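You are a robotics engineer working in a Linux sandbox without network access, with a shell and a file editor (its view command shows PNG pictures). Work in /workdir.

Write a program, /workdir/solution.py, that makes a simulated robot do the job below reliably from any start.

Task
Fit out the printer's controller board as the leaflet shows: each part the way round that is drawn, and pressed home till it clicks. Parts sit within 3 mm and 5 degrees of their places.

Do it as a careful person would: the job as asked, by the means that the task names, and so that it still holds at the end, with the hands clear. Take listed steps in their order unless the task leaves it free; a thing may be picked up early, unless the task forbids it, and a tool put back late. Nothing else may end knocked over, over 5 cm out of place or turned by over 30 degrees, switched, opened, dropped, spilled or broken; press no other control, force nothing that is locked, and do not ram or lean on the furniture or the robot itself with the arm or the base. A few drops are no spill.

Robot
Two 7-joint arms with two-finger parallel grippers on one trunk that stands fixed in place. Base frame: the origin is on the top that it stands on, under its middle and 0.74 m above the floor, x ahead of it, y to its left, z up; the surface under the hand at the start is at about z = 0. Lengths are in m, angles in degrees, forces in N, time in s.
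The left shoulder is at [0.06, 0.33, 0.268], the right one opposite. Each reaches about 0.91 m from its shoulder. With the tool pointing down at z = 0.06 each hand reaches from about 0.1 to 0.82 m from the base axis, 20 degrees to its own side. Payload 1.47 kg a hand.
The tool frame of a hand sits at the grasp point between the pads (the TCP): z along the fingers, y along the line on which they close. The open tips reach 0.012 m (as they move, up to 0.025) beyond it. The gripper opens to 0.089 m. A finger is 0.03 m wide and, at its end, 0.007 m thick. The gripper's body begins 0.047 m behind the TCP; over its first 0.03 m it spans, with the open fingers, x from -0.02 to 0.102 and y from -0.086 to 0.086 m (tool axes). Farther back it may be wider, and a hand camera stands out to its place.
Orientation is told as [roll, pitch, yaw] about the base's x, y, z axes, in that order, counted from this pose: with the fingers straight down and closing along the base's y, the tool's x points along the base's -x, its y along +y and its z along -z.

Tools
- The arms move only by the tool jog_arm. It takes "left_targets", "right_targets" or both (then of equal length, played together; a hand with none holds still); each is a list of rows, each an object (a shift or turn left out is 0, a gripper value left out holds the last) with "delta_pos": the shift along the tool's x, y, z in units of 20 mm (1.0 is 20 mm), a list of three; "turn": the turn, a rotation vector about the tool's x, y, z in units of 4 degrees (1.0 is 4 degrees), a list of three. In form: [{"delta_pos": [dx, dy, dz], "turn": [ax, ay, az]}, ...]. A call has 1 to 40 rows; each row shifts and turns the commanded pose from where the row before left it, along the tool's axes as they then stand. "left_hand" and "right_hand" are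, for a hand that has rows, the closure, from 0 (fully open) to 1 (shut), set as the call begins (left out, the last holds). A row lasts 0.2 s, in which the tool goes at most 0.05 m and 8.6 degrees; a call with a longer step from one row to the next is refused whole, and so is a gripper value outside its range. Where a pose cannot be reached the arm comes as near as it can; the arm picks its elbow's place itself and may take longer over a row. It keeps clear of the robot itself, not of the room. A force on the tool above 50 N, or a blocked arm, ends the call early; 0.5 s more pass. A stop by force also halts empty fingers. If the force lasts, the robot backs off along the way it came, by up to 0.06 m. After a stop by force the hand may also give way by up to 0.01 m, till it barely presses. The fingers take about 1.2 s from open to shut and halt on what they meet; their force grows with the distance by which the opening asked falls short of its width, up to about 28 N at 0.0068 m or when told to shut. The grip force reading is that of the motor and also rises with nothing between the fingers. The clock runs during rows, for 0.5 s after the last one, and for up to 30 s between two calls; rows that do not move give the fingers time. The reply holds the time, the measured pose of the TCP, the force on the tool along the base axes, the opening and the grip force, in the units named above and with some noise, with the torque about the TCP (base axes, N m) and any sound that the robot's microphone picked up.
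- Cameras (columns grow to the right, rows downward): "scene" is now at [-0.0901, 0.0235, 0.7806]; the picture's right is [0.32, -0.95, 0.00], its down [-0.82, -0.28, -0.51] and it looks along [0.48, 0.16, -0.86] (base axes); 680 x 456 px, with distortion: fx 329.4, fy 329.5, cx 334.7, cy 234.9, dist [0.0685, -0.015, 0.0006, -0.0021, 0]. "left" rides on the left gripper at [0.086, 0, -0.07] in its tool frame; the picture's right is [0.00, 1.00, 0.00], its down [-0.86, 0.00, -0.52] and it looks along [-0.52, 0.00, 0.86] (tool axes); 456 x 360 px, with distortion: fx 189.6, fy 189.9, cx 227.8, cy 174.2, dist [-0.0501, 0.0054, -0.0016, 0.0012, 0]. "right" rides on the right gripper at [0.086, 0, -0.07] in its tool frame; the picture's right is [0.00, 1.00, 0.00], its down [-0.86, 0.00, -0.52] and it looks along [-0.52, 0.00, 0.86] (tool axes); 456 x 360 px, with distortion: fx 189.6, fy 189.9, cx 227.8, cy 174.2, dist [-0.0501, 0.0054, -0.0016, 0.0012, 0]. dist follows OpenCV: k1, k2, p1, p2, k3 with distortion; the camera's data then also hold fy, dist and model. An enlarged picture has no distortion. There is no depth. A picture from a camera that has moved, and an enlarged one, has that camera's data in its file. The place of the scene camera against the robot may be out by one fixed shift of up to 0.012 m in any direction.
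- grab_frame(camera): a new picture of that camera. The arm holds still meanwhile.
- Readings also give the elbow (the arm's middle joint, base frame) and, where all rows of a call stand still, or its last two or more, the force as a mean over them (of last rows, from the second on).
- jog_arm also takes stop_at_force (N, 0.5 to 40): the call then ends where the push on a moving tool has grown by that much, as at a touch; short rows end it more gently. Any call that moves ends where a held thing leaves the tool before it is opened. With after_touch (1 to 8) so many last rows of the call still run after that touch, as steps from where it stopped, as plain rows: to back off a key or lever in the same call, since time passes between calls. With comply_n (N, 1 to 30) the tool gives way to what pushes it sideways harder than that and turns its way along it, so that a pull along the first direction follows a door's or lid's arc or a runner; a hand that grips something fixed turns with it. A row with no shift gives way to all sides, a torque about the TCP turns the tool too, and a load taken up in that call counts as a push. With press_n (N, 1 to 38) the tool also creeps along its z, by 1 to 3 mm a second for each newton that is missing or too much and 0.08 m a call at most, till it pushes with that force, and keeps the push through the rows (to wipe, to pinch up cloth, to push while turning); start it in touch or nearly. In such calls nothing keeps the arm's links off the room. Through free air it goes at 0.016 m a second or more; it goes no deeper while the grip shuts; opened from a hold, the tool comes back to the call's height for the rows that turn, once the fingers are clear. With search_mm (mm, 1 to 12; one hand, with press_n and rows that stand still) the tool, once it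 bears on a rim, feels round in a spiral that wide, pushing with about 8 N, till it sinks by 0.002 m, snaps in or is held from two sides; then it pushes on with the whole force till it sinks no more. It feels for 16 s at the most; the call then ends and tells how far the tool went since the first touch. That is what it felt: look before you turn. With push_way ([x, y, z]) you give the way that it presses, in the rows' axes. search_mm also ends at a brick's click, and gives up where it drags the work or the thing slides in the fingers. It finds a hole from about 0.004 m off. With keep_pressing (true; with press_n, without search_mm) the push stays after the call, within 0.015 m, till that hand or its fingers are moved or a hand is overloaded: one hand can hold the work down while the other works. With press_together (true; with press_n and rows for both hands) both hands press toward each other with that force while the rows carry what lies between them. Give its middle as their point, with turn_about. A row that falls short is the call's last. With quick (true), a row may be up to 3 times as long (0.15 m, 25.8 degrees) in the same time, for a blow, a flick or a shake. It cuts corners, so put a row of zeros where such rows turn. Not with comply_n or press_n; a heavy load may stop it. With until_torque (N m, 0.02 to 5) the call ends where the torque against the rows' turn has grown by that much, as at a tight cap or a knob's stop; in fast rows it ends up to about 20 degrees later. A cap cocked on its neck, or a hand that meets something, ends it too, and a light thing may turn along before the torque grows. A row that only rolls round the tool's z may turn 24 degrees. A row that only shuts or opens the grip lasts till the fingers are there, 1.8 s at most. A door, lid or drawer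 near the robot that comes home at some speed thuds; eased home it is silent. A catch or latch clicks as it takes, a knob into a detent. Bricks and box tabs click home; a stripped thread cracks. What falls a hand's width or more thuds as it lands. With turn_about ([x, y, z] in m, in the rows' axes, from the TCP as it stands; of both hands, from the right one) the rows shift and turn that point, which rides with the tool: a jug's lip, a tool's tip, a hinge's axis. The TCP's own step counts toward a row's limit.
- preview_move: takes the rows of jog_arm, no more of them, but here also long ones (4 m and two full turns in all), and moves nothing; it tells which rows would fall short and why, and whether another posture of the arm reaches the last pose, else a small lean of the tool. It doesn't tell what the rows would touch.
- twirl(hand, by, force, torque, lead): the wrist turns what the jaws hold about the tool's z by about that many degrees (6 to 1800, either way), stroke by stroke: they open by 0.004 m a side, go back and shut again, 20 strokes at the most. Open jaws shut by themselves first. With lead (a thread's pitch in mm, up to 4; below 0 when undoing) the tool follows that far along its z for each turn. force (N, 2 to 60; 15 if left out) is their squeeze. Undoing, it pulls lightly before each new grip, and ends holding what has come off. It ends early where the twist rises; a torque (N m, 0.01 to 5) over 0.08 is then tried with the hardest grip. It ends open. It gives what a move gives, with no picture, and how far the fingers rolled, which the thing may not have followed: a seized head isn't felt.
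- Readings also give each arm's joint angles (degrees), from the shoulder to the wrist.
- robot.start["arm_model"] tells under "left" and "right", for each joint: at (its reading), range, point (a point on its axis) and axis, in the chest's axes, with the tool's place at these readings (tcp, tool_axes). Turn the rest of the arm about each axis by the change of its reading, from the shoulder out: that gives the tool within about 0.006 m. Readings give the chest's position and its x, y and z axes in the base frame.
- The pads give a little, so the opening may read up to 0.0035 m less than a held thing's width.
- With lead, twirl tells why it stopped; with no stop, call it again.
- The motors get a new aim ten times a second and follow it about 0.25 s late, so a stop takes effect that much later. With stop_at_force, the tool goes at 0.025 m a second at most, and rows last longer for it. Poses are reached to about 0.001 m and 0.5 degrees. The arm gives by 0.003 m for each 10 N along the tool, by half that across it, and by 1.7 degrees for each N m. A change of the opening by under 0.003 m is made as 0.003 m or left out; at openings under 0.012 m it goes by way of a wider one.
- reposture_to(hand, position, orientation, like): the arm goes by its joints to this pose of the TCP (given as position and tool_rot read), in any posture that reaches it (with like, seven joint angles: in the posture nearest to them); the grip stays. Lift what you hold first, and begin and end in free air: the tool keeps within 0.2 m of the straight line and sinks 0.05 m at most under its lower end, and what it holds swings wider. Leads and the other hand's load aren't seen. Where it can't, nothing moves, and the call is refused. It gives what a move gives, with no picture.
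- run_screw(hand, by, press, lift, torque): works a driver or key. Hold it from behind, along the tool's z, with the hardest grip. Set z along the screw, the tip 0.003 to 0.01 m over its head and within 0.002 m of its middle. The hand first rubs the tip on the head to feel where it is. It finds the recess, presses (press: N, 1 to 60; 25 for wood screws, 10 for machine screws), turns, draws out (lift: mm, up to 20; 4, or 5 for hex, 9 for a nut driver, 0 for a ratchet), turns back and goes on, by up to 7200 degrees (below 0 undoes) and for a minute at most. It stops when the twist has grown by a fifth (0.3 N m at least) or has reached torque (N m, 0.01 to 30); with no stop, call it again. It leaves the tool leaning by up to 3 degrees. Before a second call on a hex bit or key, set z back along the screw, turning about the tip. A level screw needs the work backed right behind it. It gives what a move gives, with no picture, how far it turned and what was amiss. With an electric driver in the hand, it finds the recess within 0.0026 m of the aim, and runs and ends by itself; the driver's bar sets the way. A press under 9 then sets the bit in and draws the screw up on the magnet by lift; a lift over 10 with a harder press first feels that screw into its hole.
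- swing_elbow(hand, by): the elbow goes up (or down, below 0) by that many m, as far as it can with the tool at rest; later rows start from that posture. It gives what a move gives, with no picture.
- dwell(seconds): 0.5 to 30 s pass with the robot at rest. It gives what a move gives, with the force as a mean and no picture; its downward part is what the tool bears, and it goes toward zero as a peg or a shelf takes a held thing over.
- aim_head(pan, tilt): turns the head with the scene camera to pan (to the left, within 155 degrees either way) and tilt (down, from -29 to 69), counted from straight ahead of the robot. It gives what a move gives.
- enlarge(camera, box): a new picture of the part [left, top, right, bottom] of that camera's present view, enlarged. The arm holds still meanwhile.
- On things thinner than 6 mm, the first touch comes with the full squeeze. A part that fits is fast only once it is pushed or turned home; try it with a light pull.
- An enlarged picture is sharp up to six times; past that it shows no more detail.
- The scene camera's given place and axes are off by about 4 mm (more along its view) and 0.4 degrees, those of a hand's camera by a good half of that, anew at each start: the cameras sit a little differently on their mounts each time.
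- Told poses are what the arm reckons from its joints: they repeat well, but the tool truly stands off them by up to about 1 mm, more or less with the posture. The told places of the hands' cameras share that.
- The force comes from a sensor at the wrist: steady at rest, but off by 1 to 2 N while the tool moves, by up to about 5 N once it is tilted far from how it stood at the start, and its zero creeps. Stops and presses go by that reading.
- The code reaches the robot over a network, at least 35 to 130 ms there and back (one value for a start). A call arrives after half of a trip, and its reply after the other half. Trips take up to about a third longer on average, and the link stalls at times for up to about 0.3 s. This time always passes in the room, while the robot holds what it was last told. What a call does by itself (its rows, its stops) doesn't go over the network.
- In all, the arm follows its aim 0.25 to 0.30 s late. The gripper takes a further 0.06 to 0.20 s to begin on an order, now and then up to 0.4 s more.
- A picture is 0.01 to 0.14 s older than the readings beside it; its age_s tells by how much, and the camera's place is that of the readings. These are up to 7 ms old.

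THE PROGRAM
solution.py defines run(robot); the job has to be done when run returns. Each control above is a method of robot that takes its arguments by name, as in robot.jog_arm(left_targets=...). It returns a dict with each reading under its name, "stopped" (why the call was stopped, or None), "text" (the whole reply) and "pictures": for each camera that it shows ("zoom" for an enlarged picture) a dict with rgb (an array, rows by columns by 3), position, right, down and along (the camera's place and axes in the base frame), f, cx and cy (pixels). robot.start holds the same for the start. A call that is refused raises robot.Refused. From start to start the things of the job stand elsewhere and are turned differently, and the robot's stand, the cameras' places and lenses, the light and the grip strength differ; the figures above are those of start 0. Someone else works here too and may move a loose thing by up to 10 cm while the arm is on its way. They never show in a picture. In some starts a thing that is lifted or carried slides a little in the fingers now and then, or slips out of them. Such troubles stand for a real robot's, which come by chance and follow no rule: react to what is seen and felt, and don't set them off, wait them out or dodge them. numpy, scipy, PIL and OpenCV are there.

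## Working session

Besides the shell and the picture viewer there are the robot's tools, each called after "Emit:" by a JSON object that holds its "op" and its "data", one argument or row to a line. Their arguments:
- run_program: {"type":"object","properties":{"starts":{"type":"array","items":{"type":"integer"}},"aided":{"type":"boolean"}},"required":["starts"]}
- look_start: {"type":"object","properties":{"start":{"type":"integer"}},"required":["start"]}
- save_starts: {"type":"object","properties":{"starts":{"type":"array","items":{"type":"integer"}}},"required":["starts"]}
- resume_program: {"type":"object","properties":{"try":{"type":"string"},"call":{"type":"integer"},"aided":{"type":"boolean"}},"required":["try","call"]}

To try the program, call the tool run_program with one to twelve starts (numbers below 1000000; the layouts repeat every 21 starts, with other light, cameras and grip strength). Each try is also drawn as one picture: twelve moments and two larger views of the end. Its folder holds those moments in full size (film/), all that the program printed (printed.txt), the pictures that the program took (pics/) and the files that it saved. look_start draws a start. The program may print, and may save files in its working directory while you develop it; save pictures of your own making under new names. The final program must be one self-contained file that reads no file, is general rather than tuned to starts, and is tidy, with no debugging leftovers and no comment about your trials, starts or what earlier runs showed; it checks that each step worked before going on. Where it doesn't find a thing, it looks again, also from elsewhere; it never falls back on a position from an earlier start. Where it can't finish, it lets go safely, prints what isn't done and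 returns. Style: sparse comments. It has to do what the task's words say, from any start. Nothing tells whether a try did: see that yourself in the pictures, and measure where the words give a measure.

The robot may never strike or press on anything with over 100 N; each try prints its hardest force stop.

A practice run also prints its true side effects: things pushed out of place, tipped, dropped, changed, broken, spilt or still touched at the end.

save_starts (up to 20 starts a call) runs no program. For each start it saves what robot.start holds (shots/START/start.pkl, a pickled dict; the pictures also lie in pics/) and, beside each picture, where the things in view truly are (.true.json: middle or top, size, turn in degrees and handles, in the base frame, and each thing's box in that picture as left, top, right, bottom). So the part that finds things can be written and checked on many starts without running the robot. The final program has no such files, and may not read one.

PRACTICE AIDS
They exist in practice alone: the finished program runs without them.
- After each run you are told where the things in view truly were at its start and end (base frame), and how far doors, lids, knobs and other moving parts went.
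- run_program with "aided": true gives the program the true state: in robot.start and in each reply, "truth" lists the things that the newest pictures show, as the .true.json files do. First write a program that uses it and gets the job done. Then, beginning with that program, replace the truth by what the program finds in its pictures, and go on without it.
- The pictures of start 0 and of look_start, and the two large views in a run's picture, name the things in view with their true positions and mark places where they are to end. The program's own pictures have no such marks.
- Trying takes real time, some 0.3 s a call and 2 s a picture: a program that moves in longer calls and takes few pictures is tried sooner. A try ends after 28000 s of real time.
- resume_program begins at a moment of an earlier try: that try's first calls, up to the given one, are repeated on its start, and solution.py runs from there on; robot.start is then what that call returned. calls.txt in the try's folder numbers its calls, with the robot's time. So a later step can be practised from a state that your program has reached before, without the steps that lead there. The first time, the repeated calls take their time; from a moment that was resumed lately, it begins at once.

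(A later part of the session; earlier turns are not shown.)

```bash
cd /workdir && wc -l src/* && cat src/a_head.py src/b_kin.py src/c_shapes.py src/d_things.py
```

```text
    88 src/a_head.py
    79 src/b_kin.py
   118 src/c_shapes.py
   161 src/d_things.py
   306 src/e_vision.py
   188 src/f_space.py
   299 src/g_rig.py
   121 src/h_find.py
   204 src/i_plan.py
   131 src/j_look.py
   252 src/k_skills.py
    96 src/l_main.py
  2043 total
"""Fits out the printer's controller board as its leaflet shows."""
import collections
import functools
import itertools

import cv2
import numpy as np
from scipy.spatial.transform import Rotation

MM = 0.001
X, Y, Z = np.eye(3)


# ---------------------------------------------------------------- geometry

def rot(axis, deg):
    """Rotation (or a stack of them) about the x, y or z axis, given as 0, 1 or 2."""
    a = np.radians(deg)
    c, s = np.cos(a), np.sin(a)
    i, j = (axis + 1) % 3, (axis + 2) % 3
    R = np.zeros(np.shape(a) + (3, 3))
    R[..., axis, axis] = 1
    R[..., i, i], R[..., j, j], R[..., i, j], R[..., j, i] = c, c, -s, s
    return R


def pose(R=np.eye(3), p=(0, 0, 0)):
    T = np.zeros(np.broadcast_shapes(np.shape(R)[:-2], np.shape(p)[:-1]) + (4, 4))
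    T[..., :3, :3], T[..., :3, 3], T[..., 3, 3] = R, p, 1
    return T


def inv(T):
    Rt = np.swapaxes(T[..., :3, :3], -1, -2)
    return pose(Rt, -(Rt @ T[..., :3, 3:])[..., 0])


def apply(T, pts):
    return np.asarray(pts) @ np.swapaxes(T[..., :3, :3], -1, -2) + (T[..., None, :3, 3] if T.ndim > 2 else T[:3, 3])


def shifted(T, d):
    return pose(T[..., :3, :3], T[..., :3, 3] + d)


def flat(x, y, yaw, z=0.0):
    return pose(rot(2, yaw), np.stack(np.broadcast_arrays(x, y, z), -1))


def norm(v):
    return np.sqrt(np.einsum('...i,...i', v, v))


def unit(v):
    return v / (norm(v)[..., None] + 1e-12)


def angle(Ta, Tb):
    c = ((Ta[..., :3, :3] * Tb[..., :3, :3]).sum((-1, -2)) - 1) / 2
    return np.degrees(np.arccos(np.clip(c, -1, 1)))


def gap(Ta, Tb):
    return norm(Ta[..., :3, 3] - Tb[..., :3, 3])


def heading(T):
    return np.degrees(np.arctan2(T[1, 0], T[0, 0]))


def wrap(deg):
    return (deg + 180) % 360 - 180


def between(Ta, Tb, f):
    turn = Rotation.from_matrix(Ta[:3, :3].T @ Tb[:3, :3]).as_rotvec()
    f = np.asarray(f, float)[:, None]
    return pose(Ta[:3, :3] @ Rotation.from_rotvec(f * turn).as_matrix(), Ta[:3, 3] + f * (Tb[:3, 3] - Ta[:3, 3]))


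def grid(*axes):
    return np.stack(np.meshgrid(*axes, indexing='ij'), -1).reshape(-1, len(axes))


def corners(lo, hi):
    return grid(*np.transpose([lo, hi]))


# ---------------------------------------------------------------- arm kinematics

HANDS = ('left', 'right')
SHOULDER = {'left': np.array([0.06, 0.33, 0.268]), 'right': np.array([0.06, -0.33, 0.268])}
SIGN = {'left': np.array([-1, 1, -1, 1, -1, 1, -1]), 'right': np.ones(7)}
LOW = np.array([-175, -116, -175, -3, -175, -95, -175.0])
HIGH = np.array([175, 118, 175, 181, 175, 178, 175.0])
UPPER, FORE, WRIST = np.array([[0.0525, 0, 0.293], [-0.0775, 0, 0.3425], [-0.076, 0, 0.097]])
TOOL, OPEN = 0.1498, 0.0887
DOWN = np.diag([-1.0, 1.0, -1.0])


def frames(hand, q):
    """Axes and origins of the seven links and of the tool, for one or many postures."""
    q = np.asarray(q, float) * SIGN[hand]
    R, p = np.eye(3), np.broadcast_to(SHOULDER[hand], q.shape[:-1] + (3,))
    out = []
    for i, step in enumerate((None, None, None, UPPER, FORE, None, WRIST)):
        if step is not None:
            p = p + R @ step
        R = R @ rot(1 if i % 2 else 2, q[..., i])
        out.append(pose(R, p))
    return out + [pose(R @ rot(2, 180), p + R[..., 2] * TOOL)]


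def forward(hand, q):
    return frames(hand, q)[-1]


def jacobian(hand, F):
    """The tool's shift and turn for each joint's turn, given the frames."""
    axes = np.stack([f[..., :3, 1 if i % 2 else 2] * SIGN[hand][i] for i, f in enumerate(F[:7])], -1)
    levers = F[7][..., :3, 3:] - np.stack([f[..., :3, 3] for f in F[:7]], -1)
    return np.concatenate([np.cross(axes, levers, axis=-2), axes], -2)


def postures(hand, T, rolls=np.arange(-168, 169, 4.0), margin=6):
    """All joint solutions for the tool pose T, one family for each angle of the last joint."""
    q7 = np.repeat(rolls, 2) * SIGN[hand][6]
    R6 = T[:3, :3] @ rot(2, 180 - q7)
    d = T[:3, 3] - T[:3, 2] * TOOL - R6 @ WRIST - SHOULDER[hand]
    a, b = norm(UPPER), norm(FORE)
    bend = (norm(d) ** 2 - a * a - b * b) / (2 * a * b)
    q4 = np.degrees(np.arccos(np.clip(bend, -1, 1)) + np.arctan2(UPPER[0], UPPER[2]) - np.arctan2(FORE[0], FORE[2]))
    E = rot(1, q4)
    v, d = unit(UPPER + E @ FORE), unit(d)
    dl = np.einsum('nji,nj->ni', R6, d)
    c = (v * E[:, :, 2]).sum(1) / np.hypot(dl[:, 0], dl[:, 2] + 1e-12)
    q6 = np.degrees(np.arctan2(-dl[:, 0], dl[:, 2]) + np.tile([1, -1], len(rolls)) * np.arccos(np.clip(c, -1, 1)))
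    R5 = R6 @ rot(1, -q6)
    n, m = unit(np.cross(d, R5[:, :, 2])), unit(np.cross(v, E[:, :, 2]))
    R3 = np.stack([d, n, np.cross(d, n)], 2) @ np.stack([v, m, np.cross(v, m)], 1)
    spin = np.swapaxes(R3 @ E, 1, 2) @ R5
    q1, q3, q5 = np.degrees([np.arctan2(R3[:, 1, 2], R3[:, 0, 2]), np.arctan2(R3[:, 2, 1], -R3[:, 2, 0]),
                             np.arctan2(spin[:, 1, 0], spin[:, 0, 0])])
    q2 = np.degrees(np.arccos(np.clip(R3[:, 2, 2], -1, 1)))
    q = np.stack([q1, q2, q3, q4, q5, q6, q7], 1)[(np.abs(bend) < 0.99) & (np.abs(c) < 1)]
    q = np.concatenate([q, q * [1, -1, 1, 1, 1, 1, 1] + [180, 0, 180, 0, 0, 0, 0]]) * SIGN[hand]
    q = (q - (LOW + HIGH) / 2 + 180) % 360 - 180 + (LOW + HIGH) / 2
    return q[((q > LOW + margin) & (q < HIGH - margin)).all(1)]


def follow(hand, q, path):
    """The postures along tool poses, by the least joint motion from q; None if it can't follow."""
    out = []
    for T in path:
        for _ in range(8):
            F = frames(hand, q)
            err = np.r_[T[:3, 3] - F[7][:3, 3], Rotation.from_matrix(T[:3, :3] @ F[7][:3, :3].T).as_rotvec()]
            if norm(err) < 3e-4:
                break
            J = jacobian(hand, F)
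            q = q + np.degrees(J.T @ np.linalg.solve(J @ J.T + 1e-5 * np.eye(6), err))
        else:
            return None
        if (q < LOW + 2).any() or (q > HIGH - 2).any():
            return None
        out.append(q)
    return np.array(out)


# ---------------------------------------------------------------- shapes (given in mm)

HUES = {'blue': (210, 28), 'green': (138, 28), 'orange': (23, 13), 'yellow': (50, 14), 'red': (2, 14),
        'purple': (265, 28), 'gold': (42, 16)}
COLOURS = list(HUES) + ['black', 'white', 'metal', 'lacquer']


def span(v):
    return v if isinstance(v, tuple) else (-v / 2, v / 2)


def box(colour, x, y, z, at=(0, 0), bevel=0.0):
    """A box; each extent is a centred size or (low, high). One without thickness is a marking."""
    lo, hi = np.sort([span(x), span(y), span(z)]).T + np.array([*at, 0.0])
    return colour, lo * MM, hi * MM, np.broadcast_to(bevel, 3) * MM


def disc(colour, width, z, at=(0, 0)):
    return box(colour, width, width, z, at)[:3] + (None,)


def spaced(lo, hi, step):
    n = max(1, int(round((hi - lo) / step)))
    return lo + (np.arange(n) + 0.5) * (hi - lo) / n


def box_samples(lo, hi, bevel, step):
    """Edge points (place, direction, the two normals, bevel, smooth) and surface points (place, normal, area)."""
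    E, edges, faces = np.eye(3), [], []
    thin = np.flatnonzero(hi == lo)
    for a, b, c in ((0, 1, 2), (1, 2, 0), (2, 0, 1)):
        for s, t in itertools.product((-1, 1), repeat=2):
            n, m = s * E[b], t * E[c]
            if len(thin):
                facing = E[thin[0]] * np.sign(lo[thin[0]])
                if facing @ (n + m) <= 0:
                    continue
            base, corner = (lo + hi) / 2 + (n + m) * ((hi - lo) / 2 - bevel[a]), max(bevel[b], bevel[c])
            if hi[a] - lo[a] > step / 2:
                for u in spaced(lo[a] + corner, hi[a] - corner, step):
                    edges.append([*np.where(E[a], u, base), *E[a], *(facing if len(thin) else n),
                                  *(facing if len(thin) else m), bevel[a], 0])
        us, vs = (spaced(lo[i], hi[i], max(1.5 * step, (hi - lo)[i] / 14)) for i in (b, c))
        area = (hi - lo)[b] * (hi - lo)[c] / len(us) / len(vs)
        for s, w in ((-1, lo[a]), (1, hi[a])):
            if area and not (len(thin) and s * w < 0):
                faces += [[*(w * E[a] + u * E[b] + v * E[c]), *(s * E[a]), area] for u in us for v in vs]
    return edges, faces


def disc_samples(lo, hi, step):
    r, mid, edges, faces = (hi - lo)[0] / 2, (lo + hi) / 2 * (1, 1, 0), [], []
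    n = max(10, int(2 * np.pi * r / step))
    tall = hi[2] > lo[2]
    heights = spaced(lo[2], hi[2], 1.5 * step)
    for R in rot(2, np.arange(n) * 360 / n):
        out, rim = R[:, 0], mid + r * R[:, 0]
        edges.append([*(rim + hi[2] * Z), *R[:, 1], *(out if tall else Z), *Z, 0, 0])
        if tall:
            edges.append([*(rim + lo[2] * Z), *R[:, 1], *out, *-Z, 0, 0])
            edges += [[*(mid + h * Z), *Z, *(rot(2, 180 / n) @ out), *(rot(2, -180 / n) @ out), r, 1] for h in heights]
            faces += [[*(rim + h * Z), *out, 2 * np.pi * r * (hi - lo)[2] / n / len(heights)] for h in heights]
    spots = grid(*[spaced(-r, r, min(1.5 * step, r))] * 2, [0])
    spots = spots[norm(spots) < r]
    for s, h in ((1, hi[2]), (-1, lo[2]))[:1 + tall]:
        faces += [[*(mid + p + h * Z), *(s * Z), np.pi * r * r / len(spots)] for p in spots]
    return edges, faces


class Shape:
    """A thing as boxes and discs, with points along its edges and over its surface."""

    def __init__(self, step, *solids):
        self.step = step * MM
        edges, faces, bounds = [], [], []
        for i, (colour, lo, hi, bevel) in enumerate(solids):
            e, f = disc_samples(lo, hi, self.step) if bevel is None else box_samples(lo, hi, bevel, self.step)
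            edges += [row + [i] for row in e]
            faces += [row + [COLOURS.index(colour), i] for row in f]
            trim = (hi - lo) * (0.07, 0.07, 0) if bevel is None else 0.3 * np.maximum(np.roll(bevel, 1), np.roll(bevel, 2))
            bounds.append((lo + trim, hi - trim + 1e-9))
        self.edges, self.faces, self.bounds = np.array(edges), np.array(faces), np.array(bounds)
        self.lo, self.hi = np.min([s[1] for s in solids], 0), np.max([s[2] for s in solids], 0)
        self.middle, self.radius = (self.lo + self.hi) / 2, norm(self.hi - self.lo) / 2
        self.rough = Shape(self.radius / 14 / MM, *solids) if self.radius > 20 * self.step else self

    def hides(self, pts, eye, own=None):
        """Which points (own axes) lie behind one of the solids, seen from the eye."""
        near, far = np.float32(0), np.float32(1)
        for p, ray, (lo, hi) in zip(np.float32(pts.T)[..., None], np.float32(eye - pts + 1e-12).T[..., None], np.float32(self.bounds.T)):
            a, b = (lo - p) / ray, (hi - p) / ray
            near, far = np.maximum(near, np.minimum(a, b)), np.minimum(far, np.maximum(a, b))
        hit = near <= far
        if own is not None:
            hit[np.arange(len(pts)), own.astype(int)] = False
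        return hit.any(1)

    def outline(self, eye):
        """The edge points that the eye sees, and their directions."""
        e = self.edges
        view = unit(eye - e[:, :3])
        a, b = (e[:, 6:9] * view).sum(1), (e[:, 9:12] * view).sum(1)
        keep = np.where(e[:, 13] > 0, a * b < 0, np.maximum(a, b) > 0.05)
        e, view, rim = e[keep], view[keep], (a * b < 0)[keep]
        out, side = unit(e[:, 6:9] + e[:, 9:12]), unit(np.cross(e[:, 3:6], view))
        pts = e[:, :3] + e[:, 12:13] * np.where(rim[:, None], side * np.sign((side * out).sum(1))[:, None], out)
        keep = ~self.hides(pts + 3e-5 * out, eye, e[:, 14])
        return pts[keep], e[keep, 3:6]

    def surface(self, eye):
        """The surface points that the eye sees, their apparent areas and colours."""
        f = self.faces
        facing = (f[:, 3:6] * unit(eye - f[:, :3])).sum(1)
        f, facing = f[facing > 0.05], facing[facing > 0.05]
        keep = ~self.hides(f[:, :3] + 1e-5 * f[:, 3:6], eye, f[:, 8])
        return f[keep, :3], (f[:, 6] * facing)[keep], f[keep, 7].astype(int)


# ---------------------------------------------------------------- the things of the job

def headers(gauge):
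    pins = [box('gold', 0.9, 0.9, (0, 6.3), (x, (i - 3.5) * 2.54)) for x in (-gauge, gauge) for i in range(8)]
    return pins + [box('black', 2.5, 20.3, (6.3, 8.6), (x, 0)) for x in (-gauge, gauge)]


def driver(*heat_sink):
    return Shape(1.3, *headers(6.35), box('purple', 15.2, 20.4, (8.6, 10.2)), disc('metal', 4.3, (10.2, 11.9), (0, -7)),
                 *[box('blue', x, (-3.1, 9.9), z) for x, z in heat_sink])


def terminal(colour, poles):
    width = 5.08 * poles
    levers = [box('metal', 3, 2.6, (21.4, 22.2), (x, y)) for x in spaced(-width / 2, width / 2, 5.08) for y in (-4.4, 4.4)]
    return [box(colour, width - 1.3, 8, (0, 7.5), bevel=(0.6, 0.6, 0)), box(colour, width + 0.9, 14, (7.5, 21.4), bevel=0.6), *levers]


def socket(colour, at, size, top, mouth, slots=(0,)):
    return [box(colour, *size, (PCB, top), at)] + [box('black', *mouth, (top + 0.02,) * 2, (at[0] + x, at[1])) for x in slots]


def board():
    solids = [box('metal', 210, 122.5, (0, 30.9)), box('metal', 221, 133, (30.9, 33.4), bevel=(0, 0, 6)),
              box('lacquer', 212.4, 126.2, (PCB - 1.6, PCB)), box('black', 15.6, 15.6, (PCB, 43.7), (-4, -5))]
    for x in range(-56, 57, 28):
        solids += socket('black', (x, 35), (19.4, 24.3), 50.5, (2.7, 20.5), (-6.35, 6.35))
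        solids.append(disc('metal', 6.3, (PCB, 48), (x, 55)))
    solids += socket('black', (62, -5), (21.9, 24.3), 50.5, (2.7, 20.5), (-7.6, 7.6))
    solids += socket('metal', (-66, -5), (29.7, 7.9), 54.3, (25.6, 3.5))
    solids += socket('orange', (-76, -43), (35.2, 13.8), 51.1, (29.8, 8.9))
    for x in (-36, -5):
        solids += socket('green', (x, -43), (19.65, 13.8), 51.1, (15.1, 8.9))
    for x in (24, 50):
        solids += socket('black', (x, -43), (8.1, 20.9), 50.5, (2.7, 16.4))
    solids += socket('black', (82, -43), (16.8, 17.7), 50.5, (2.7, 13.9), (-5, 5))
    return solids + [disc('black', 5.7, (PCB, 86.5), (x, 35)) for x in (-88, 88)]


def bridge():
    solids = [box('orange', 198, 46, (0, 7.5), bevel=(0, 0, 7))]
    for side in (-1, 1):
        solids += [box('black', 39.7, 39.7, (7.5, 17.7), (42 * side, 0), (0, 0, 2.6)),
                   disc('yellow', 14, (17.75, 17.75), (42 * side, 0)), disc('black', 6.6, (7.52, 7.52), (88 * side, 0))]
    return solids


def leaflet():
    drawings = [(-137, 215, 75, 38), (2, 213, 75, 36), (138, 213, 75, 36), (-140, 124, 75, 36), (-14, 126, 105, 46),
                (140, 120, 70, 32), (-135, 34, 62, 28), (0, 42, 85, 36), (135, 30, 115, 42)]
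    cells = [box('white', 135, 87.5, (2.05, 2.05), (x, y)) for x, y in ((-135.5, 49.5), (135.5, 49.5), (0, 137), (-135.5, 224.5), (135.5, 224.5))]
    return [box('white', 426, (0, 300), (0, 2)), box('orange', 112, 22, (2.1, 2.1), (135, 63)), *cells,
            *[box('green', w, h, (2.1, 2.1), (x, y)) for x, y, w, h in drawings]]


def holder():
    return [box('white', 144, 44, (0, 9.6)), *[box('black', 1.3, 15, (9.62, 9.62), (x, 0)) for x in (-55, -5.5)]]


def resting(shape, up, lean=0.0, lift=0.0):
    """The pose in which that axis of the shape points up and its middle is over the origin."""
    R = {'z': np.eye(3), '-z': rot(0, 180), 'x': rot(1, -90 + lean), '-x': rot(1, 90 - lean),
         'y': rot(0, 90 - lean), '-y': rot(0, -90 + lean)}[up]
    low = min((corners(lo, hi) @ R[2]).min() for lo, hi in shape.bounds)
    return pose(R, -R @ shape.middle * (1, 1, 0) + (lift * MM - low) * Z)


class Kind:
    """A kind of thing. turns: in how many turns about its z it looks alike; ups: the axes that may point up as it lies,
    with a semicolon before the unusual ones. For the parts, in mm: seats: their places on the board, home and rim: the
    height of their foot when home and when it first touches, beside: a shift from the seat at which the foot lands on
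    the rim, tops: how far up the part the finger tips may stay to fit it, waist: how far up a second hand may hold it,
    knobs: points for the finger tips from which it can be lifted, too. detail is the shape for close pictures.
    """

    def __init__(self, name, shape, colour, turns, ups, lean=0.0, seats=(), home=0.0, rim=0.0, beside=(0, 0), tops=(),
                 waist=0.0, knobs=()):
        self.name, self.shape, self.detail, self.colour, self.turns = name, shape, shape, colour, turns
        self.usual, self.rests = ([resting(shape, up, lean * ('x' in up)) for up in some.split()]
                                  for some in (ups.split(';')[0], ups.replace(';', '')))
        self.seats = [pose(p=np.array([x, y, home]) * MM) for x, y in seats]
        self.count, self.large = max(1, len(seats)), shape.radius > 0.05
        self.travel, self.beside = (rim - home) * MM, np.array([*beside, 0]) * MM
        self.tops, self.waist, self.knobs = np.array(tops) * MM, waist * MM, np.reshape(knobs, (-1, 3)) * MM
        self.alike = flat(0, 0, np.arange(turns) * 360 / turns)

    def rest_like(self, T):
        """The resting pose whose tilt is nearest to that of T."""
        return min((rest @ alike for rest in self.rests for alike in self.alike), key=lambda rest: norm(rest[2, :3] - T[2, :3]))


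PCB = 41.4
DRIVER = Kind('driver', driver((13.9, (10.2, 23))), 'blue', 1, 'x -x; z y -y -z', -3, [(x, 35) for x in range(-56, 57, 28)],
              44.3, 50.5, (2.8, 0), [13.8], 10.8)
DRIVER.detail = driver((13.9, (10.2, 11.8)), *[((x - 0.55, x + 0.55), (11.8, 23)) for x in np.linspace(-6.4, 6.4, 6)])
RADIO = Kind('radio', Shape(1.3, *headers(7.6), box('red', 17.9, (-16.1, 11.9), (8.6, 10.2)), box('metal', 14.6, (-4.6, 10.3), (10.2, 15.2))),
             'red', 1, 'z; x -x -z -y', 0, [(62, -5)], 44.3, 50.5, (2.8, 0), [8, 11], 9)
CARD = Kind('card', Shape(1.5, box('black', 24, 2.1, (0, 32)), box('white', 19, (-1.07, -1.07), (10, 22)),
                          box('orange', 19, (-1.07, -1.07), (22, 29))),
            'black', 1, 'y -y', 0, [(-66, -5)], 42, 54.3, (0, -2.9), [19], 15)
NARROW = Kind('narrow terminal', Shape(1.3, *terminal('green', 3)), 'green', 2, 'y; z x -z', 0, [(-36, -43), (-5, -43)],
              43.1, 51.1, (0, -4.5), [14.5], 12)
WIDE = Kind('wide terminal', Shape(1.5, *terminal('orange', 6)), 'orange', 2, 'y; z x -z', 0, [(-76, -43)],
            43.1, 51.1, (0, -4.5), [14.5], 12)
FUSE = Kind('fuse', Shape(1.1, box('blue', 4, 18.5, (6.4, 16.3)), box('blue', 5.3, 19.1, (16.3, 18.6)),
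                          *[box('metal', 0.8, 5.2, (0, 6.4), (0, y)) for y in (-4.6, 4.6)]),
            'blue', 2, 'x; y -z', 4, [(24, -43), (50, -43)], 44.1, 50.5, (-2.7, 0), [14.3, 15.1], 12.1)
RELAY = Kind('relay', Shape(1.5, box('yellow', 15.3, 23, (6.8, 31), bevel=1), *[box('metal', 0.8, 12, (0, 6.8), (x, 0)) for x in (-5, 5)]),
             'yellow', 2, 'x; z y -z', 0, [(82, -43)], 43.7, 50.5, (2.5, 0), [19], 15.5)
PILLAR = Kind('pillar', Shape(1.2, disc('metal', 15, (0, 36)), disc('white', 15, (36.02, 36.02)), disc('black', 6.5, (36.05, 36.05))),
              'white', 12, 'z; x', 0, [(-88, 35), (88, 35)], 41.7, 88, (0, 5.4), [23], 19)
BRIDGE = Kind('fan bridge', Shape(3.0, *bridge()), 'orange', 2, 'z', 0, [(0, 35)], 77.7, 88, (0, 7), [2.2],
              knobs=[(-42, 0, 9.3), (42, 0, 9.3)])
BOARD = Kind('board', Shape(2.5, *board()), 'green', 1, 'z')
HOLDER = Kind('holder', Shape(3.0, *holder(), box('black', 24, 2.1, (9.6, 36), (46.5, 0))), 'white', 1, 'z')
BARE_HOLDER = Shape(3.0, *holder())
LEAFLET = Kind('leaflet', Shape(16.0, *leaflet()), 'white', 1, 'z')
LEAFLET.usual = LEAFLET.rests = [pose(rot(0, 60), (0, -0.075, 0.002))]
STEPS = [DRIVER, RADIO, CARD, NARROW, WIDE, RELAY, FUSE, PILLAR, BRIDGE]
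CARD_SLOT = pose(p=(0.0465, 0, 0.004))


class Thing:
    """One thing at the pose T. It moves with its base, if it has one. A vague one has only been seen from afar."""

    def __init__(self, kind, T, base=None, vague=False):
        self.kind, self.shape = kind, BARE_HOLDER if kind is HOLDER else kind.shape
        self.base, self.vague, self.misses = base, vague, 0
        self.T = T

    @property
    def T(self):
        return self.base.T @ self.own if self.base else self.own

    @T.setter
    def T(self, T):
        self.own = inv(self.base.T) @ T if self.base else T

    def rebase(self, base):
        self.base, self.T = base, self.T

    @property
    def middle(self):
        return apply(self.T, self.shape.middle)


def tip_reach(width):
    """How far the finger tips stand beyond the TCP at this opening."""
    return np.sqrt(0.0549 ** 2 - ((width - 0.0176) / 2) ** 2) - 0.0296


@functools.lru_cache(64)
def fingers(width):
    tip, half, solids = tip_reach(width) / MM, width / MM / 2, []
    for s in (-1, 1):
        solids += [box('black', 29.1, (s * half, s * (half + 1.83)), (tip - 37.6, tip - 0.6), bevel=(0, 2.8, 0)),
                   box('black', 32.1, (s * (half + 1.83), s * (half + 6.83)), (tip - 38.6, tip), bevel=(0, 3.3, 0)),
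                   box('black', 17.4, (s * (half + 6.83), s * (half + 13.5)), (tip - 38.6, tip - 9.4), bevel=(0, 4, 0))]
    return Shape(1.2, *solids)
```

```bash
cd /workdir && cat src/f_space.py src/g_rig.py
```

```text
# ---------------------------------------------------------------- clearance

# Balls (x, y, z, radius) that cover each link of the left arm, in the link's axes; the right arm is its mirror image.
LINKS = {1: [(0, 0, 0, 58), (0, -60, 0, 62), (0, -50, 65, 60), (0, -15, 135, 58)],
         2: [(0, 0, 195, 52), (25, 0, 250, 54), (52, 0, 293, 52)],
         3: [(0, 45, 0, 50), (0, 88, 0, 50), (-35, 90, 50, 50), (-70, 72, 100, 52), (-77, 20, 122, 54)],
         4: [(0, 0, -160, 46), (0, 25, -105, 50), (0, 52, -50, 44), (0, 50, 0, 46)],
         5: [(0, 0, 0, 46), (-40, 0, 0, 48), (-76, 0, 0, 48), (-76, 0, 50, 46)]}
BODY = [(0, 0, -150, 48), *[(2, y, z, 36) for y in (-22, 22) for z in (-118, -90)],
        *[(4, y, -66, 28) for y in (-28, 0, 28)], *[(-44, -5, z, 22) for z in (-90, -112)],
        (94, 0, -81, 27), (66, 0, -102, 15), (45, 0, -122, 15)]
COLUMN = [(0, 0, z, r) for z, r in ((-255, 66), (-215, 60), (-170, 58), (-120, 58), (-65, 60))]
FOOT = [(*spot, z, 21) for spot in 33 * rot(2, np.arange(0, 360, 30))[:, :2, 0] for z in (14, 36)]
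MAST = [(x, 0, 88, 40) for x in (44, 10, -25, -60, -95)] + [(10 - z / 6, 0, z, 45) for z in range(150, 800, 55)]
PARK, PARK_ASIDE = np.array([[turn, -12, 0, 40, 0, 150, 0.0] for turn in (20, -70)])


def hand_balls(width):
    """Balls that cover the hand: the small ones are its fingers."""
    tip, half = tip_reach(width) / MM, width / MM / 2
    side = [(x, half + 3.4, tip - z, 3.6) for x in np.linspace(-12.4, 12.4, 6) for z in (3.5, 8.5)]
    side += [(x, half + 3.4, tip - z, 3.8) for x in (-12.4, 12.4) for z in (14, 20, 26, 32)]
    side += [(x, half + y, tip - 1.2, 1.2) for x in (-14.3, 14.3) for y in (1.2, 5.6)]
    side += [(x, half + 7.5, tip - z, 7) for x in (-4, 4) for z in (15.5, 24, 32)]
    side += [(x, y, z, 12) for x in (-6, 6) for y, z in ((half + 11, tip - 44), (half + 27, tip - 53), (half + 41, tip - 64))]
    side = np.array(side)
    return np.vstack([BODY, side, side * (1, -1, 1, 1)]) * MM


def place(T, balls):
    at = apply(T, balls[:, :3])
    return np.concatenate([at, np.broadcast_to(balls[:, 3:], at.shape[:-1] + (1,))], -1)


def arm_balls(hand, q):
    F, mirror = frames(hand, q), np.array([1, -SIGN[hand][0], 1, 1]) * MM
    return np.concatenate([place(F[i], balls * mirror) for i, balls in LINKS.items()], -2)


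def column_balls(hand):
    return place(pose(p=SHOULDER[hand]), np.array(COLUMN) * MM)


def load_balls(shape):
    half = (shape.hi - shape.lo) / 2
    if shape.radius < 0.05:
        return np.array([[*shape.middle, shape.radius]])
    spots = grid(spaced(-half[0], half[0], 0.02), spaced(-half[1], half[1], 0.02), [0]) + shape.middle
    return np.c_[spots, np.full(len(spots), 0.016)]


def boxes_of(thing):
    """The boxes (pose, low corner, high corner) that an arm must stay out of."""
    shape, T = thing.shape, thing.T
    if thing.kind is LEAFLET:
        return [(T, (-0.22, 0, -0.3), (0.22, 0.305, 0.006)), (T @ inv(LEAFLET.usual[0]), (-0.26, 0.16, 0), (0.26, 0.6, 0.32))]
    if thing.kind.large:
        return [(T, lo, hi) for lo, hi in shape.bounds if (hi - lo).min() > MM]
    return [(T, shape.lo, shape.hi)]


def apart(a, b):
    """The least gap between two sets of balls."""
    d = norm(a[..., :, None, :3] - b[..., None, :, :3]) - a[..., :, None, 3] - b[..., None, :, 3]
    return d.min((-1, -2))


class Space:
    """What one arm has to keep clear of: the table, the things, the robot, and all beyond the known work area."""

    def __init__(self, hand, things, balls, area, barred=()):
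        self.hand, self.column, self.barred = hand, column_balls(hand), barred
        self.balls = np.vstack([np.array(FOOT + MAST) * MM, balls])
        boxes = [b for thing in things for b in boxes_of(thing)] or [(np.eye(4), -Z, -Z)]
        self.boxes = inv(np.array([T @ pose(p=np.add(lo, hi) / 2) for T, lo, hi in boxes]))
        self.half = np.array([np.subtract(hi, lo) / 2 for _, lo, hi in boxes])
        self.sides = rot(2, np.arange(0, 360, 15.0))[:, :, 0]
        self.hull = (np.array(area) @ self.sides.T).max(0)

    def inside(self, p):
        return (self.hull - p @ self.sides.T).min(-1)

    def room(self, balls, table=True):
        """How much room the balls have, up to about 0.1 m."""
        p, r = balls[..., :3], balls[..., 3]
        spots = p.reshape(-1, 3)
        mid, reach = (spots.min(0) + spots.max(0)) / 2, norm(np.ptp(spots, axis=0)) / 2 + r.max() + 0.1
        d = np.minimum(self.inside(p) + 0.24, p[..., 2] if table else 1.0)
        near = norm(np.maximum(np.abs(self.boxes[:, :3, :3] @ mid + self.boxes[:, :3, 3]) - self.half, 0)) < reach
        if near.any():
            local = (p @ self.boxes[near, :3, :3].reshape(-1, 3).T).reshape(*r.shape, -1, 3) + self.boxes[near, :3, 3]
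            d = np.minimum(d, norm(np.maximum(np.abs(local) - self.half[near], 0)).min(-1))
        near = self.balls[norm(self.balls[:, :3] - mid) - self.balls[:, 3] < reach]
        return np.minimum((d - r).min(-1), apart(balls, near) if len(near) else 1.0)

    def hand_room(self, T, width, table=True):
        balls = hand_balls(width)
        balls[:, 3] += np.where(balls[:, 3] > 0.01, 4 * MM, 0)
        balls = place(T, balls)
        return np.minimum(self.room(balls, table), apart(balls, self.column) - 5 * MM)

    def arm_room(self, q, extra):
        """The room of the links, and of the hand (extra: its balls) against its own arm."""
        links, hand = arm_balls(self.hand, q), place(forward(self.hand, q), extra)
        own = np.minimum(apart(links[..., 12:, :], self.column), apart(links[..., 14:, :], links[..., :4, :]))
        return np.min([self.room(links) - 0.015, own - 0.01, apart(hand, links[..., :13, :]) - 0.01], 0)

    def stance(self, path, near, width):
        """The easiest clear postures along tool poses, leaning to those near a given one; None if there are none."""
        qs = postures(self.hand, path[0], margin=9)
        for q in self.barred:
            qs = qs[np.abs(qs - q).max(1) > 30]
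        if not len(qs):
            return None
        qs = qs[np.argsort(strain(self.hand, qs) + norm(qs - near) / 250)]
        body = hand_balls(width)[:len(BODY)]
        for some in np.array_split(qs, len(qs) // 24 + 1):
            for q in some[self.arm_room(some, body) > 0.004][::4]:
                along = self.along(q, path, width)
                if along is not None:
                    return along
        return None

    def along(self, q, path, width):
        """The postures along tool poses from a given one, if they are clear; else None."""
        qs = follow(self.hand, q, path)
        return qs if qs is not None and self.arm_room(qs, hand_balls(width)[:len(BODY)]).min() > 0 else None

    def route(self, start, goal, balls, rng, low=False):
        """Postures to pass, in straight joint moves, on a clear way from one to the other; None if none is found.

        A low way keeps the tool near the table and over the work area.
        """
        tools = forward(self.hand, np.array([start, goal]))[:, :3, 3]
        ceiling, border = tools[:, 2].max() + 0.15, min(self.inside(tools).min(), 0) - 0.07

        def room(q):
            T = forward(self.hand, q)
            hand, tool = place(T, balls), T[..., :3, 3]
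            high = (hand[..., 2] - hand[..., 3]).min(-1) - 0.05
            if low:
                high = np.min([high, ceiling - tool[..., 2], self.inside(tool) - border], 0)
            return np.min([self.arm_room(q, balls) + 0.02, self.room(hand), apart(hand, self.column), high], 0)

        def free(a, b):
            f = np.linspace(0, 1, int(np.abs(b - a).max() / 3) + 2)[:, None]
            qs = a + f * (b - a)
            need = np.minimum(0.03, np.min([ends[i] + np.abs(qs - q).max(1) / 3000 for i, q in enumerate((start, goal))], 0))
            return all((room(qs[i::4]) > need[i::4]).all() for i in range(min(4, len(qs))))

        ends = np.minimum(room(np.array([start, goal])), 0.03) - 0.004
        if free(start, goal):
            return [goal]
        mix = rng.random((600 if low else 300, 2)) ** (1, 5 if low else 1.5)
        vias = start + mix[:, :1] * (goal - start)
        vias[:, [1, 3, 5]] += mix[:, 1:] * (PARK - vias)[:, [1, 3, 5]]
        vias = np.clip(vias + rng.normal(0, 40, vias.shape) * rng.random((len(vias), 1)), LOW + 12, HIGH - 12)
        vias = vias[np.argsort(norm(vias - start) + norm(vias - goal))]
        vias = vias[room(vias) > 0.04]
        for via in vias[:50]:
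            if free(start, via) and free(via, goal):
                return [via, goal]
        trees = [[start]], [[goal]]
        for i in range((150 if low else 500) if len(vias) else 0):
            aim = vias[rng.integers(len(vias))] + rng.normal(0, 25, 7)
            path = min(trees[i % 2], key=lambda path: norm(path[-1] - aim))
            via = np.clip(path[-1] + unit(aim - path[-1]) * rng.uniform(8, 50), LOW + 10, HIGH - 10)
            if free(path[-1], via):
                trees[i % 2].append(path + [via])
                rest = min(trees[1 - i % 2], key=lambda path: norm(path[-1] - via))
                if free(via, rest[-1]):
                    stops, way = (path + [via] + rest[::-1])[::1 - 2 * (i % 2)], []
                    while len(stops) > 1:
                        stops = stops[next((j for j in range(len(stops) - 1, 1, -1) if free(stops[0], stops[j])), 1):]
                        way.append(stops[0])
                    return way
        return None


def strain(hand, q):
    """How awkward postures are: near the joints' stops, with a low or swung elbow, a wrist bent back, or nearly singular."""
    F = frames(hand, q)
    ease = np.linalg.svd(jacobian(hand, F) / np.repeat([0.3, 1], 3)[:, None], compute_uv=False)[..., -1]
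    stops = (((2 * q - LOW - HIGH) / (HIGH - LOW)) ** 8).sum(-1)
    wrist = ramp(q[..., 5], 25, -5) + ramp(np.abs(q[..., 4]), 90, 140) + ramp(q[..., 3], 45, 30)
    return 2 * stops + 0.15 / (ease + 0.02) + 6 * (0.57 - F[3][..., 2, 3]) + (q[..., 2] / 100) ** 2 + 1.5 * wrist


# ---------------------------------------------------------------- the robot

class Trouble(Exception):
    """A step did not go as planned."""


class Refusal(Trouble):
    """The robot refused a call."""


def camera_pose(data):
    return pose(Rotation.from_matrix(np.transpose([data['right'], data['down'], data['along']])).as_matrix(), data['position'])


class Arm:
    """One arm with its hand and camera. It is the base of the thing that it holds.

    The tool follows its commanded pose (aim) in steps of about a millimetre, so moves are reckoned from the aim.
    """

    def __init__(self, rig, hand):
        self.rig, self.hand, self.holds_at = rig, hand, 0.0
        self.aim, self.rest, self.barred = self.T, PARK, []
        self.mount = inv(self.T) @ camera_pose(rig.read['pictures'][hand])

    def reading(self, name):
        return np.array(self.rig.read[f'{self.hand}_{name}'], float)

    @property
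    def T(self):
        return pose(Rotation.from_euler('xyz', self.reading('tool_rot'), degrees=True).as_matrix() @ DOWN, self.reading('position'))

    @property
    def q(self):
        return self.reading('joint angles')

    @property
    def width(self):
        return float(self.reading('width'))

    @property
    def force(self):
        return self.reading('contact_force')

    @property
    def other(self):
        return next(arm for arm in self.rig.arms if arm is not self)

    @property
    def load(self):
        return next((thing for thing in self.rig.things if thing.base is self), None)

    @property
    def hold(self):
        return Grip(self.load.own, self.holds_at, 0.0)

    def balls(self):
        """Balls that cover the hand and its load, in the tool's frame."""
        load = [place(self.load.own, load_balls(self.load.shape))] if self.load else []
        return np.vstack([hand_balls(self.width), *load])

    def space(self, *ignored, other=None):
        """The room of this arm, without the given things, and with the other arm parked or in the given posture."""
        mate, other = self.other.hand, self.other.rest if other is None else other
        hand = place(forward(mate, other), hand_balls(self.other.width)[::2])
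        things = [thing for thing in self.rig.things if thing not in ignored and thing.base not in self.rig.arms]
        return Space(self.hand, things, np.vstack([column_balls(mate), arm_balls(mate, other), hand]), self.rig.area, self.barred)

    def command(self, tool, aim, **args):
        """Makes a move that is to end at this aim; returns why it stopped early, if it did."""
        stopped = self.rig.call(tool, **args)['stopped']
        self.aim = self.T if stopped else aim
        for arm in self.rig.arms:
            if arm.load and arm.width < 0.4 * arm.holds_at:
                raise self.rig.lose(arm.load, 'slipped out of the fingers')
        return stopped

    def jog(self, path=(), still=1, width=None, **options):
        poses = [self.aim, *path]
        steps = [inv(a) @ b for a, b in zip(poses, path)]
        rows = [{'delta_pos': (T[:3, 3] / 0.02).tolist(),
                 'turn': (Rotation.from_matrix(T[:3, :3]).as_rotvec(degrees=True) / 4).tolist()} for T in steps]
        if width is not None:
            options[f'{self.hand}_hand'] = float(np.clip(1 - width / OPEN, 0, 1))
        return self.command('jog_arm', poses[-1], **{f'{self.hand}_targets': rows + [{}] * still}, **options)

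    def move(self, T, step=0.025, **options):
        n = int(np.clip(np.ceil(max(gap(self.aim, T) / step, angle(self.aim, T) / 6)), 1, 37))
        return self.jog(between(self.aim, T, np.arange(1, n + 1) / n), **options)

    def go(self, T, tolerance=1.3, **options):
        """A straight move through free air, corrected if the tool is not within tolerance (mm) of the pose."""
        for _ in range(3):
            stopped = self.move(T, **options)
            if stopped:
                raise Trouble(stopped)
            if gap(self.T, T) < tolerance * MM and angle(self.T, T) < 0.3 + 0.5 * tolerance:
                return
            note('resync', diff(T, self.T), v=2)  #D
            self.aim = self.T
        if gap(self.T, T) > (tolerance + 2) * MM:
            raise Trouble('a pose is out of reach')

    def feel(self, T, step, force):
        """A slow straight move that ends at a touch; returns whether it touched."""
        way = unit((T - self.aim)[:3, 3])
        stopped = self.move(T, step, stop_at_force=force)
        if stopped and 'line' in stopped:
            self.aim = shifted(T, way * ((self.T - T)[:3, 3] @ way))
        return bool(stopped)

    def back_off(self, by, **options):
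        self.go(backed(self.T, by), tolerance=6, still=0, **options)

    def grip(self, width):
        self.jog(width=width)

    def bear(self, force, zero):
        """Leans on what the tool touches so that it pushes back straight up with that force, allowing for the arm's give."""
        J, more = jacobian(self.hand, frames(self.hand, self.q)), force * Z - (self.force - zero)
        give = J @ J[:3].T @ more / 900 + np.r_[more * (0.13, 0.13, 0.26) * MM, 0, 0, 0]
        T = pose(Rotation.from_rotvec(-give[3:]).as_matrix() @ self.aim[:3, :3], self.aim[:3, 3] - give[:3])
        return self.move(T, step=0.003, still=2)

    def relax(self):
        self.move(self.T, step=0.005)

    def reposture(self, q):
        """A straight move of the joints, in legs over which the tool stays near a straight line."""
        start = self.q
        for legs in range(1, 9):
            stops = np.linspace(start, q, legs + 1)
            paths = forward(self.hand, np.linspace(stops[:-1], stops[1:], 9))[..., :3, 3]
            if norm(paths - np.linspace(paths[0], paths[-1], 9)).max() < 0.12 and \
                    (np.minimum(paths[0], paths[-1]) - paths)[..., 2].max() < 0.03:
                break
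        for stop in stops[1:]:
            T = forward(self.hand, stop)
            turn = Rotation.from_matrix(T[:3, :3] @ DOWN).as_euler('xyz', degrees=True)
            try:
                stopped = self.command('reposture_to', T, hand=self.hand, position=T[:3, 3].tolist(),
                                       orientation=turn.tolist(), like=stop.tolist())
            except Refusal:
                note('refused', self.hand[0], self.q, stop)  #D
                stopped = self.trace(stop)
            note('rep', self.hand[0], stop, 'off', np.abs(self.q - stop).max(), T[:3, 3] * 1000, v=2)  #D
            if stopped:
                raise Trouble(stopped)
            if np.abs(self.q - stop).max() > 30 or gap(self.T, T) > 0.02:
                raise Trouble('the arm took another posture')

    def trace(self, q):
        """Jogs the tool along the path that a straight move of the joints gives it, while the joints keep to that move."""
        qs = np.linspace(self.q, q, int(np.abs(q - self.q).sum() / 4) + 2)[1:]
        for some in np.array_split(qs, len(qs) // 16 + 1):
            stopped = self.jog(forward(self.hand, some), still=0)
            if stopped or np.abs(self.q - some[-1]).max() > 30:
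                return stopped
        return None

    def travel(self, q):
        """Goes to a posture by a clear way; the other arm parks first if it is empty and in the way."""
        mate, way = self.other, self.route(q)
        if not mate.load and not mate.parked():
            there = np.vstack([arm_balls(self.hand, q), place(forward(self.hand, q), self.balls())])
            if not way or apart(there, np.vstack([arm_balls(mate.hand, mate.q), place(mate.T, mate.balls())])) < 0.13:
                mate.park()
                way = self.route(q)
        self.barred.append(q)
        if not way:
            raise Trouble('no clear way')
        for via in way:
            self.reposture(via)
        self.barred.pop()

    def route(self, q):
        balls, space = self.balls(), self.space(other=self.other.q)
        tips = [[x, 0, 0.012, self.width / 2 + 0.016] for x in (-0.006, 0.006)]
        balls = np.vstack([balls[balls[:, 3] > 0.01], tips])
        return self.load and space.route(self.q, q, balls, self.rig.rng, True) or space.route(self.q, q, balls, self.rig.rng)

    def parked(self):
        return np.abs(self.q - self.rest)[:6].max() < 15

    def park(self):
        if not self.parked():
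            way = self.route(np.r_[self.rest[:6], np.clip(self.q[6], -120, 120)])
            if not way:
                raise Trouble('no clear way to park')
            for via in way:
                self.reposture(via)

    def look(self, point, reach):
        """An enlarged picture of all within reach of a point."""
        lens = self.rig.lenses[self.hand]
        size = np.array(lens['rgb'].shape[1::-1])
        c = apply(inv(self.T @ self.mount), point)
        uv = c[:2] / max(c[2], 0.02)
        half = size * np.clip(reach / max(c[2], 0.02) * lens['f'] / size[1], 1 / 12, 0.49)
        centre = np.clip(uv * (1 + lens['dist'][0] * min(uv @ uv, 2)) * lens['f'] + (lens['cx'], lens['cy']), half, size - half)
        return self.rig.zoom(self.hand, np.r_[centre - half, centre + half])

    def calibrate(self):
        """Finds where the camera sits on the hand, from the edges of the fingers."""
        views = []
        for width in (0.06, 0.02):
            self.jog(still=5, width=width)
            pic = self.look(apply(self.T, 0.01 * Z), width / 2 + 0.024).of(self)
            views.append((pic, fingers(round(self.width, 4))))
        pic, shape = views[1]
        shifts = grid(*[np.arange(-4, 4.1, 0.8) * MM] * 2, [0]) @ pic.T[:3, :3].T
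        T = slide(pic.window(apply(self.T, shape.middle), 0.05, 0.5 * MM), shape, self.T, shifts)[1]
        for slack in (2.0, 0.8):
            T, found = fit(views, T, doubt((3, 3, 3), (0.25, 0.25, 0.25)), slack * MM, self.T)
        self.mount = inv(T) @ self.T @ self.mount
        # The fingers' rounded edges make them look nearer than they are.
        self.mount[:3, 3] += 1.5 * MM * unit(self.mount[:3, 3] - 0.02 * Z)
        note('mount', self.hand, diff(self.T, T), found)  #D
        show('mount', [(p, s, T) for p, s in views])  #D


class Rig:
    """The robot, and what is known of the things around it."""

    def __init__(self, robot):
        self.robot, self.read, self.things = robot, dict(robot.start), []
        self.lenses, self.rng = dict(robot.start['pictures']), np.random.default_rng(0)
        self.arms = [Arm(self, hand) for hand in HANDS]
        self.extent = [*SHOULDER.values(), *(arm.T[:3, 3] for arm in self.arms)]
        self.bare, self.unseen = np.zeros((2, 0, 3))
        self.skews, self.clicks, self.troubles = [], 0, 0

    def call(self, tool, **args):
        try:
            reply = getattr(self.robot, tool)(**args)
        except self.robot.Refused as refusal:
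            raise Refusal(f'{tool} was refused: {refusal}')
        self.read.update(reply)
        trace(self, tool, args, reply)  #D
        self.clicks += any(sound in str(reply.get('heard')) for sound in ('snap', 'click'))
        return reply

    def lose(self, thing, how):
        """Forgets where a thing is, so that it is sought around there first; returns the trouble to raise."""
        self.unseen = thing.middle * (1, 1, 0) + disc_of_shifts(0.12, 0.04)
        self.things = [other for other in self.things if thing not in (other, other.base)]
        return Trouble(f'the {thing.kind.name} {how}')

    def count_troubles(self, count):
        """The more has gone wrong with the part in hand, the more the choices are varied."""
        self.troubles = count
        for arm in self.arms:
            arm.rest = PARK_ASIDE if count % 4 > 1 else PARK
            if count % 4 == 0:
                arm.barred.clear()

    def jitter(self):
        return 0.5 * self.troubles * self.rng.random()

    def all(self, kind):
        return [thing for thing in self.things if thing.kind is kind]

    @property
    def board(self):
        return self.all(BOARD)[0]

    def on_board(self):
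        return [thing for thing in self.things if thing.base and thing.base in self.all(BOARD)]

    @property
    def skew(self):
        """By how much the head's camera misplaces things on the table."""
        return np.mean(self.skews, 0) if self.skews else np.zeros(3)

    @property
    def area(self):
        """Points that span the work area."""
        return self.extent + [thing.middle for thing in self.things if thing.kind is not LEAFLET]

    def zoom(self, camera, box):
        data = self.call('enlarge', camera=camera, box=[int(v) for v in box])['pictures']['zoom']
        T = shifted(camera_pose(data), self.skew)
        blockers = {thing: (thing.shape, thing.T) for thing in self.things if thing.kind is not CARD}
        balls = [np.array(FOOT + MAST[:3]) * MM * (1, 1, 1, 0.7)]
        for arm in self.arms:
            blockers[arm] = fingers(round(arm.width, 4)), arm.T
            hand, links = hand_balls(arm.width), arm_balls(arm.hand, arm.q)
            if arm.hand == camera:
                T, hand, links = arm.T @ arm.mount, hand[len(BODY):], links[:12]
            balls += [column_balls(arm.hand), place(arm.T, hand[hand[:, 3] > 0.01]), links]
        return Picture(np.ascontiguousarray(data['rgb']), data['f'], (data['cx'], data['cy']), T, blockers, np.vstack(balls))

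    def overview(self, camera):
        """The view of a camera, enlarged three times; of a hand's camera, only what lies beyond the gripper."""
        size = np.array(self.lenses[camera]['rgb'].shape[1::-1])
        tiles = grid(range(3), range(3 if camera == 'scene' else 2)) * size * 0.325
        return stitch([self.zoom(camera, np.r_[corner, corner + size * 0.35]) for corner in tiles])
```

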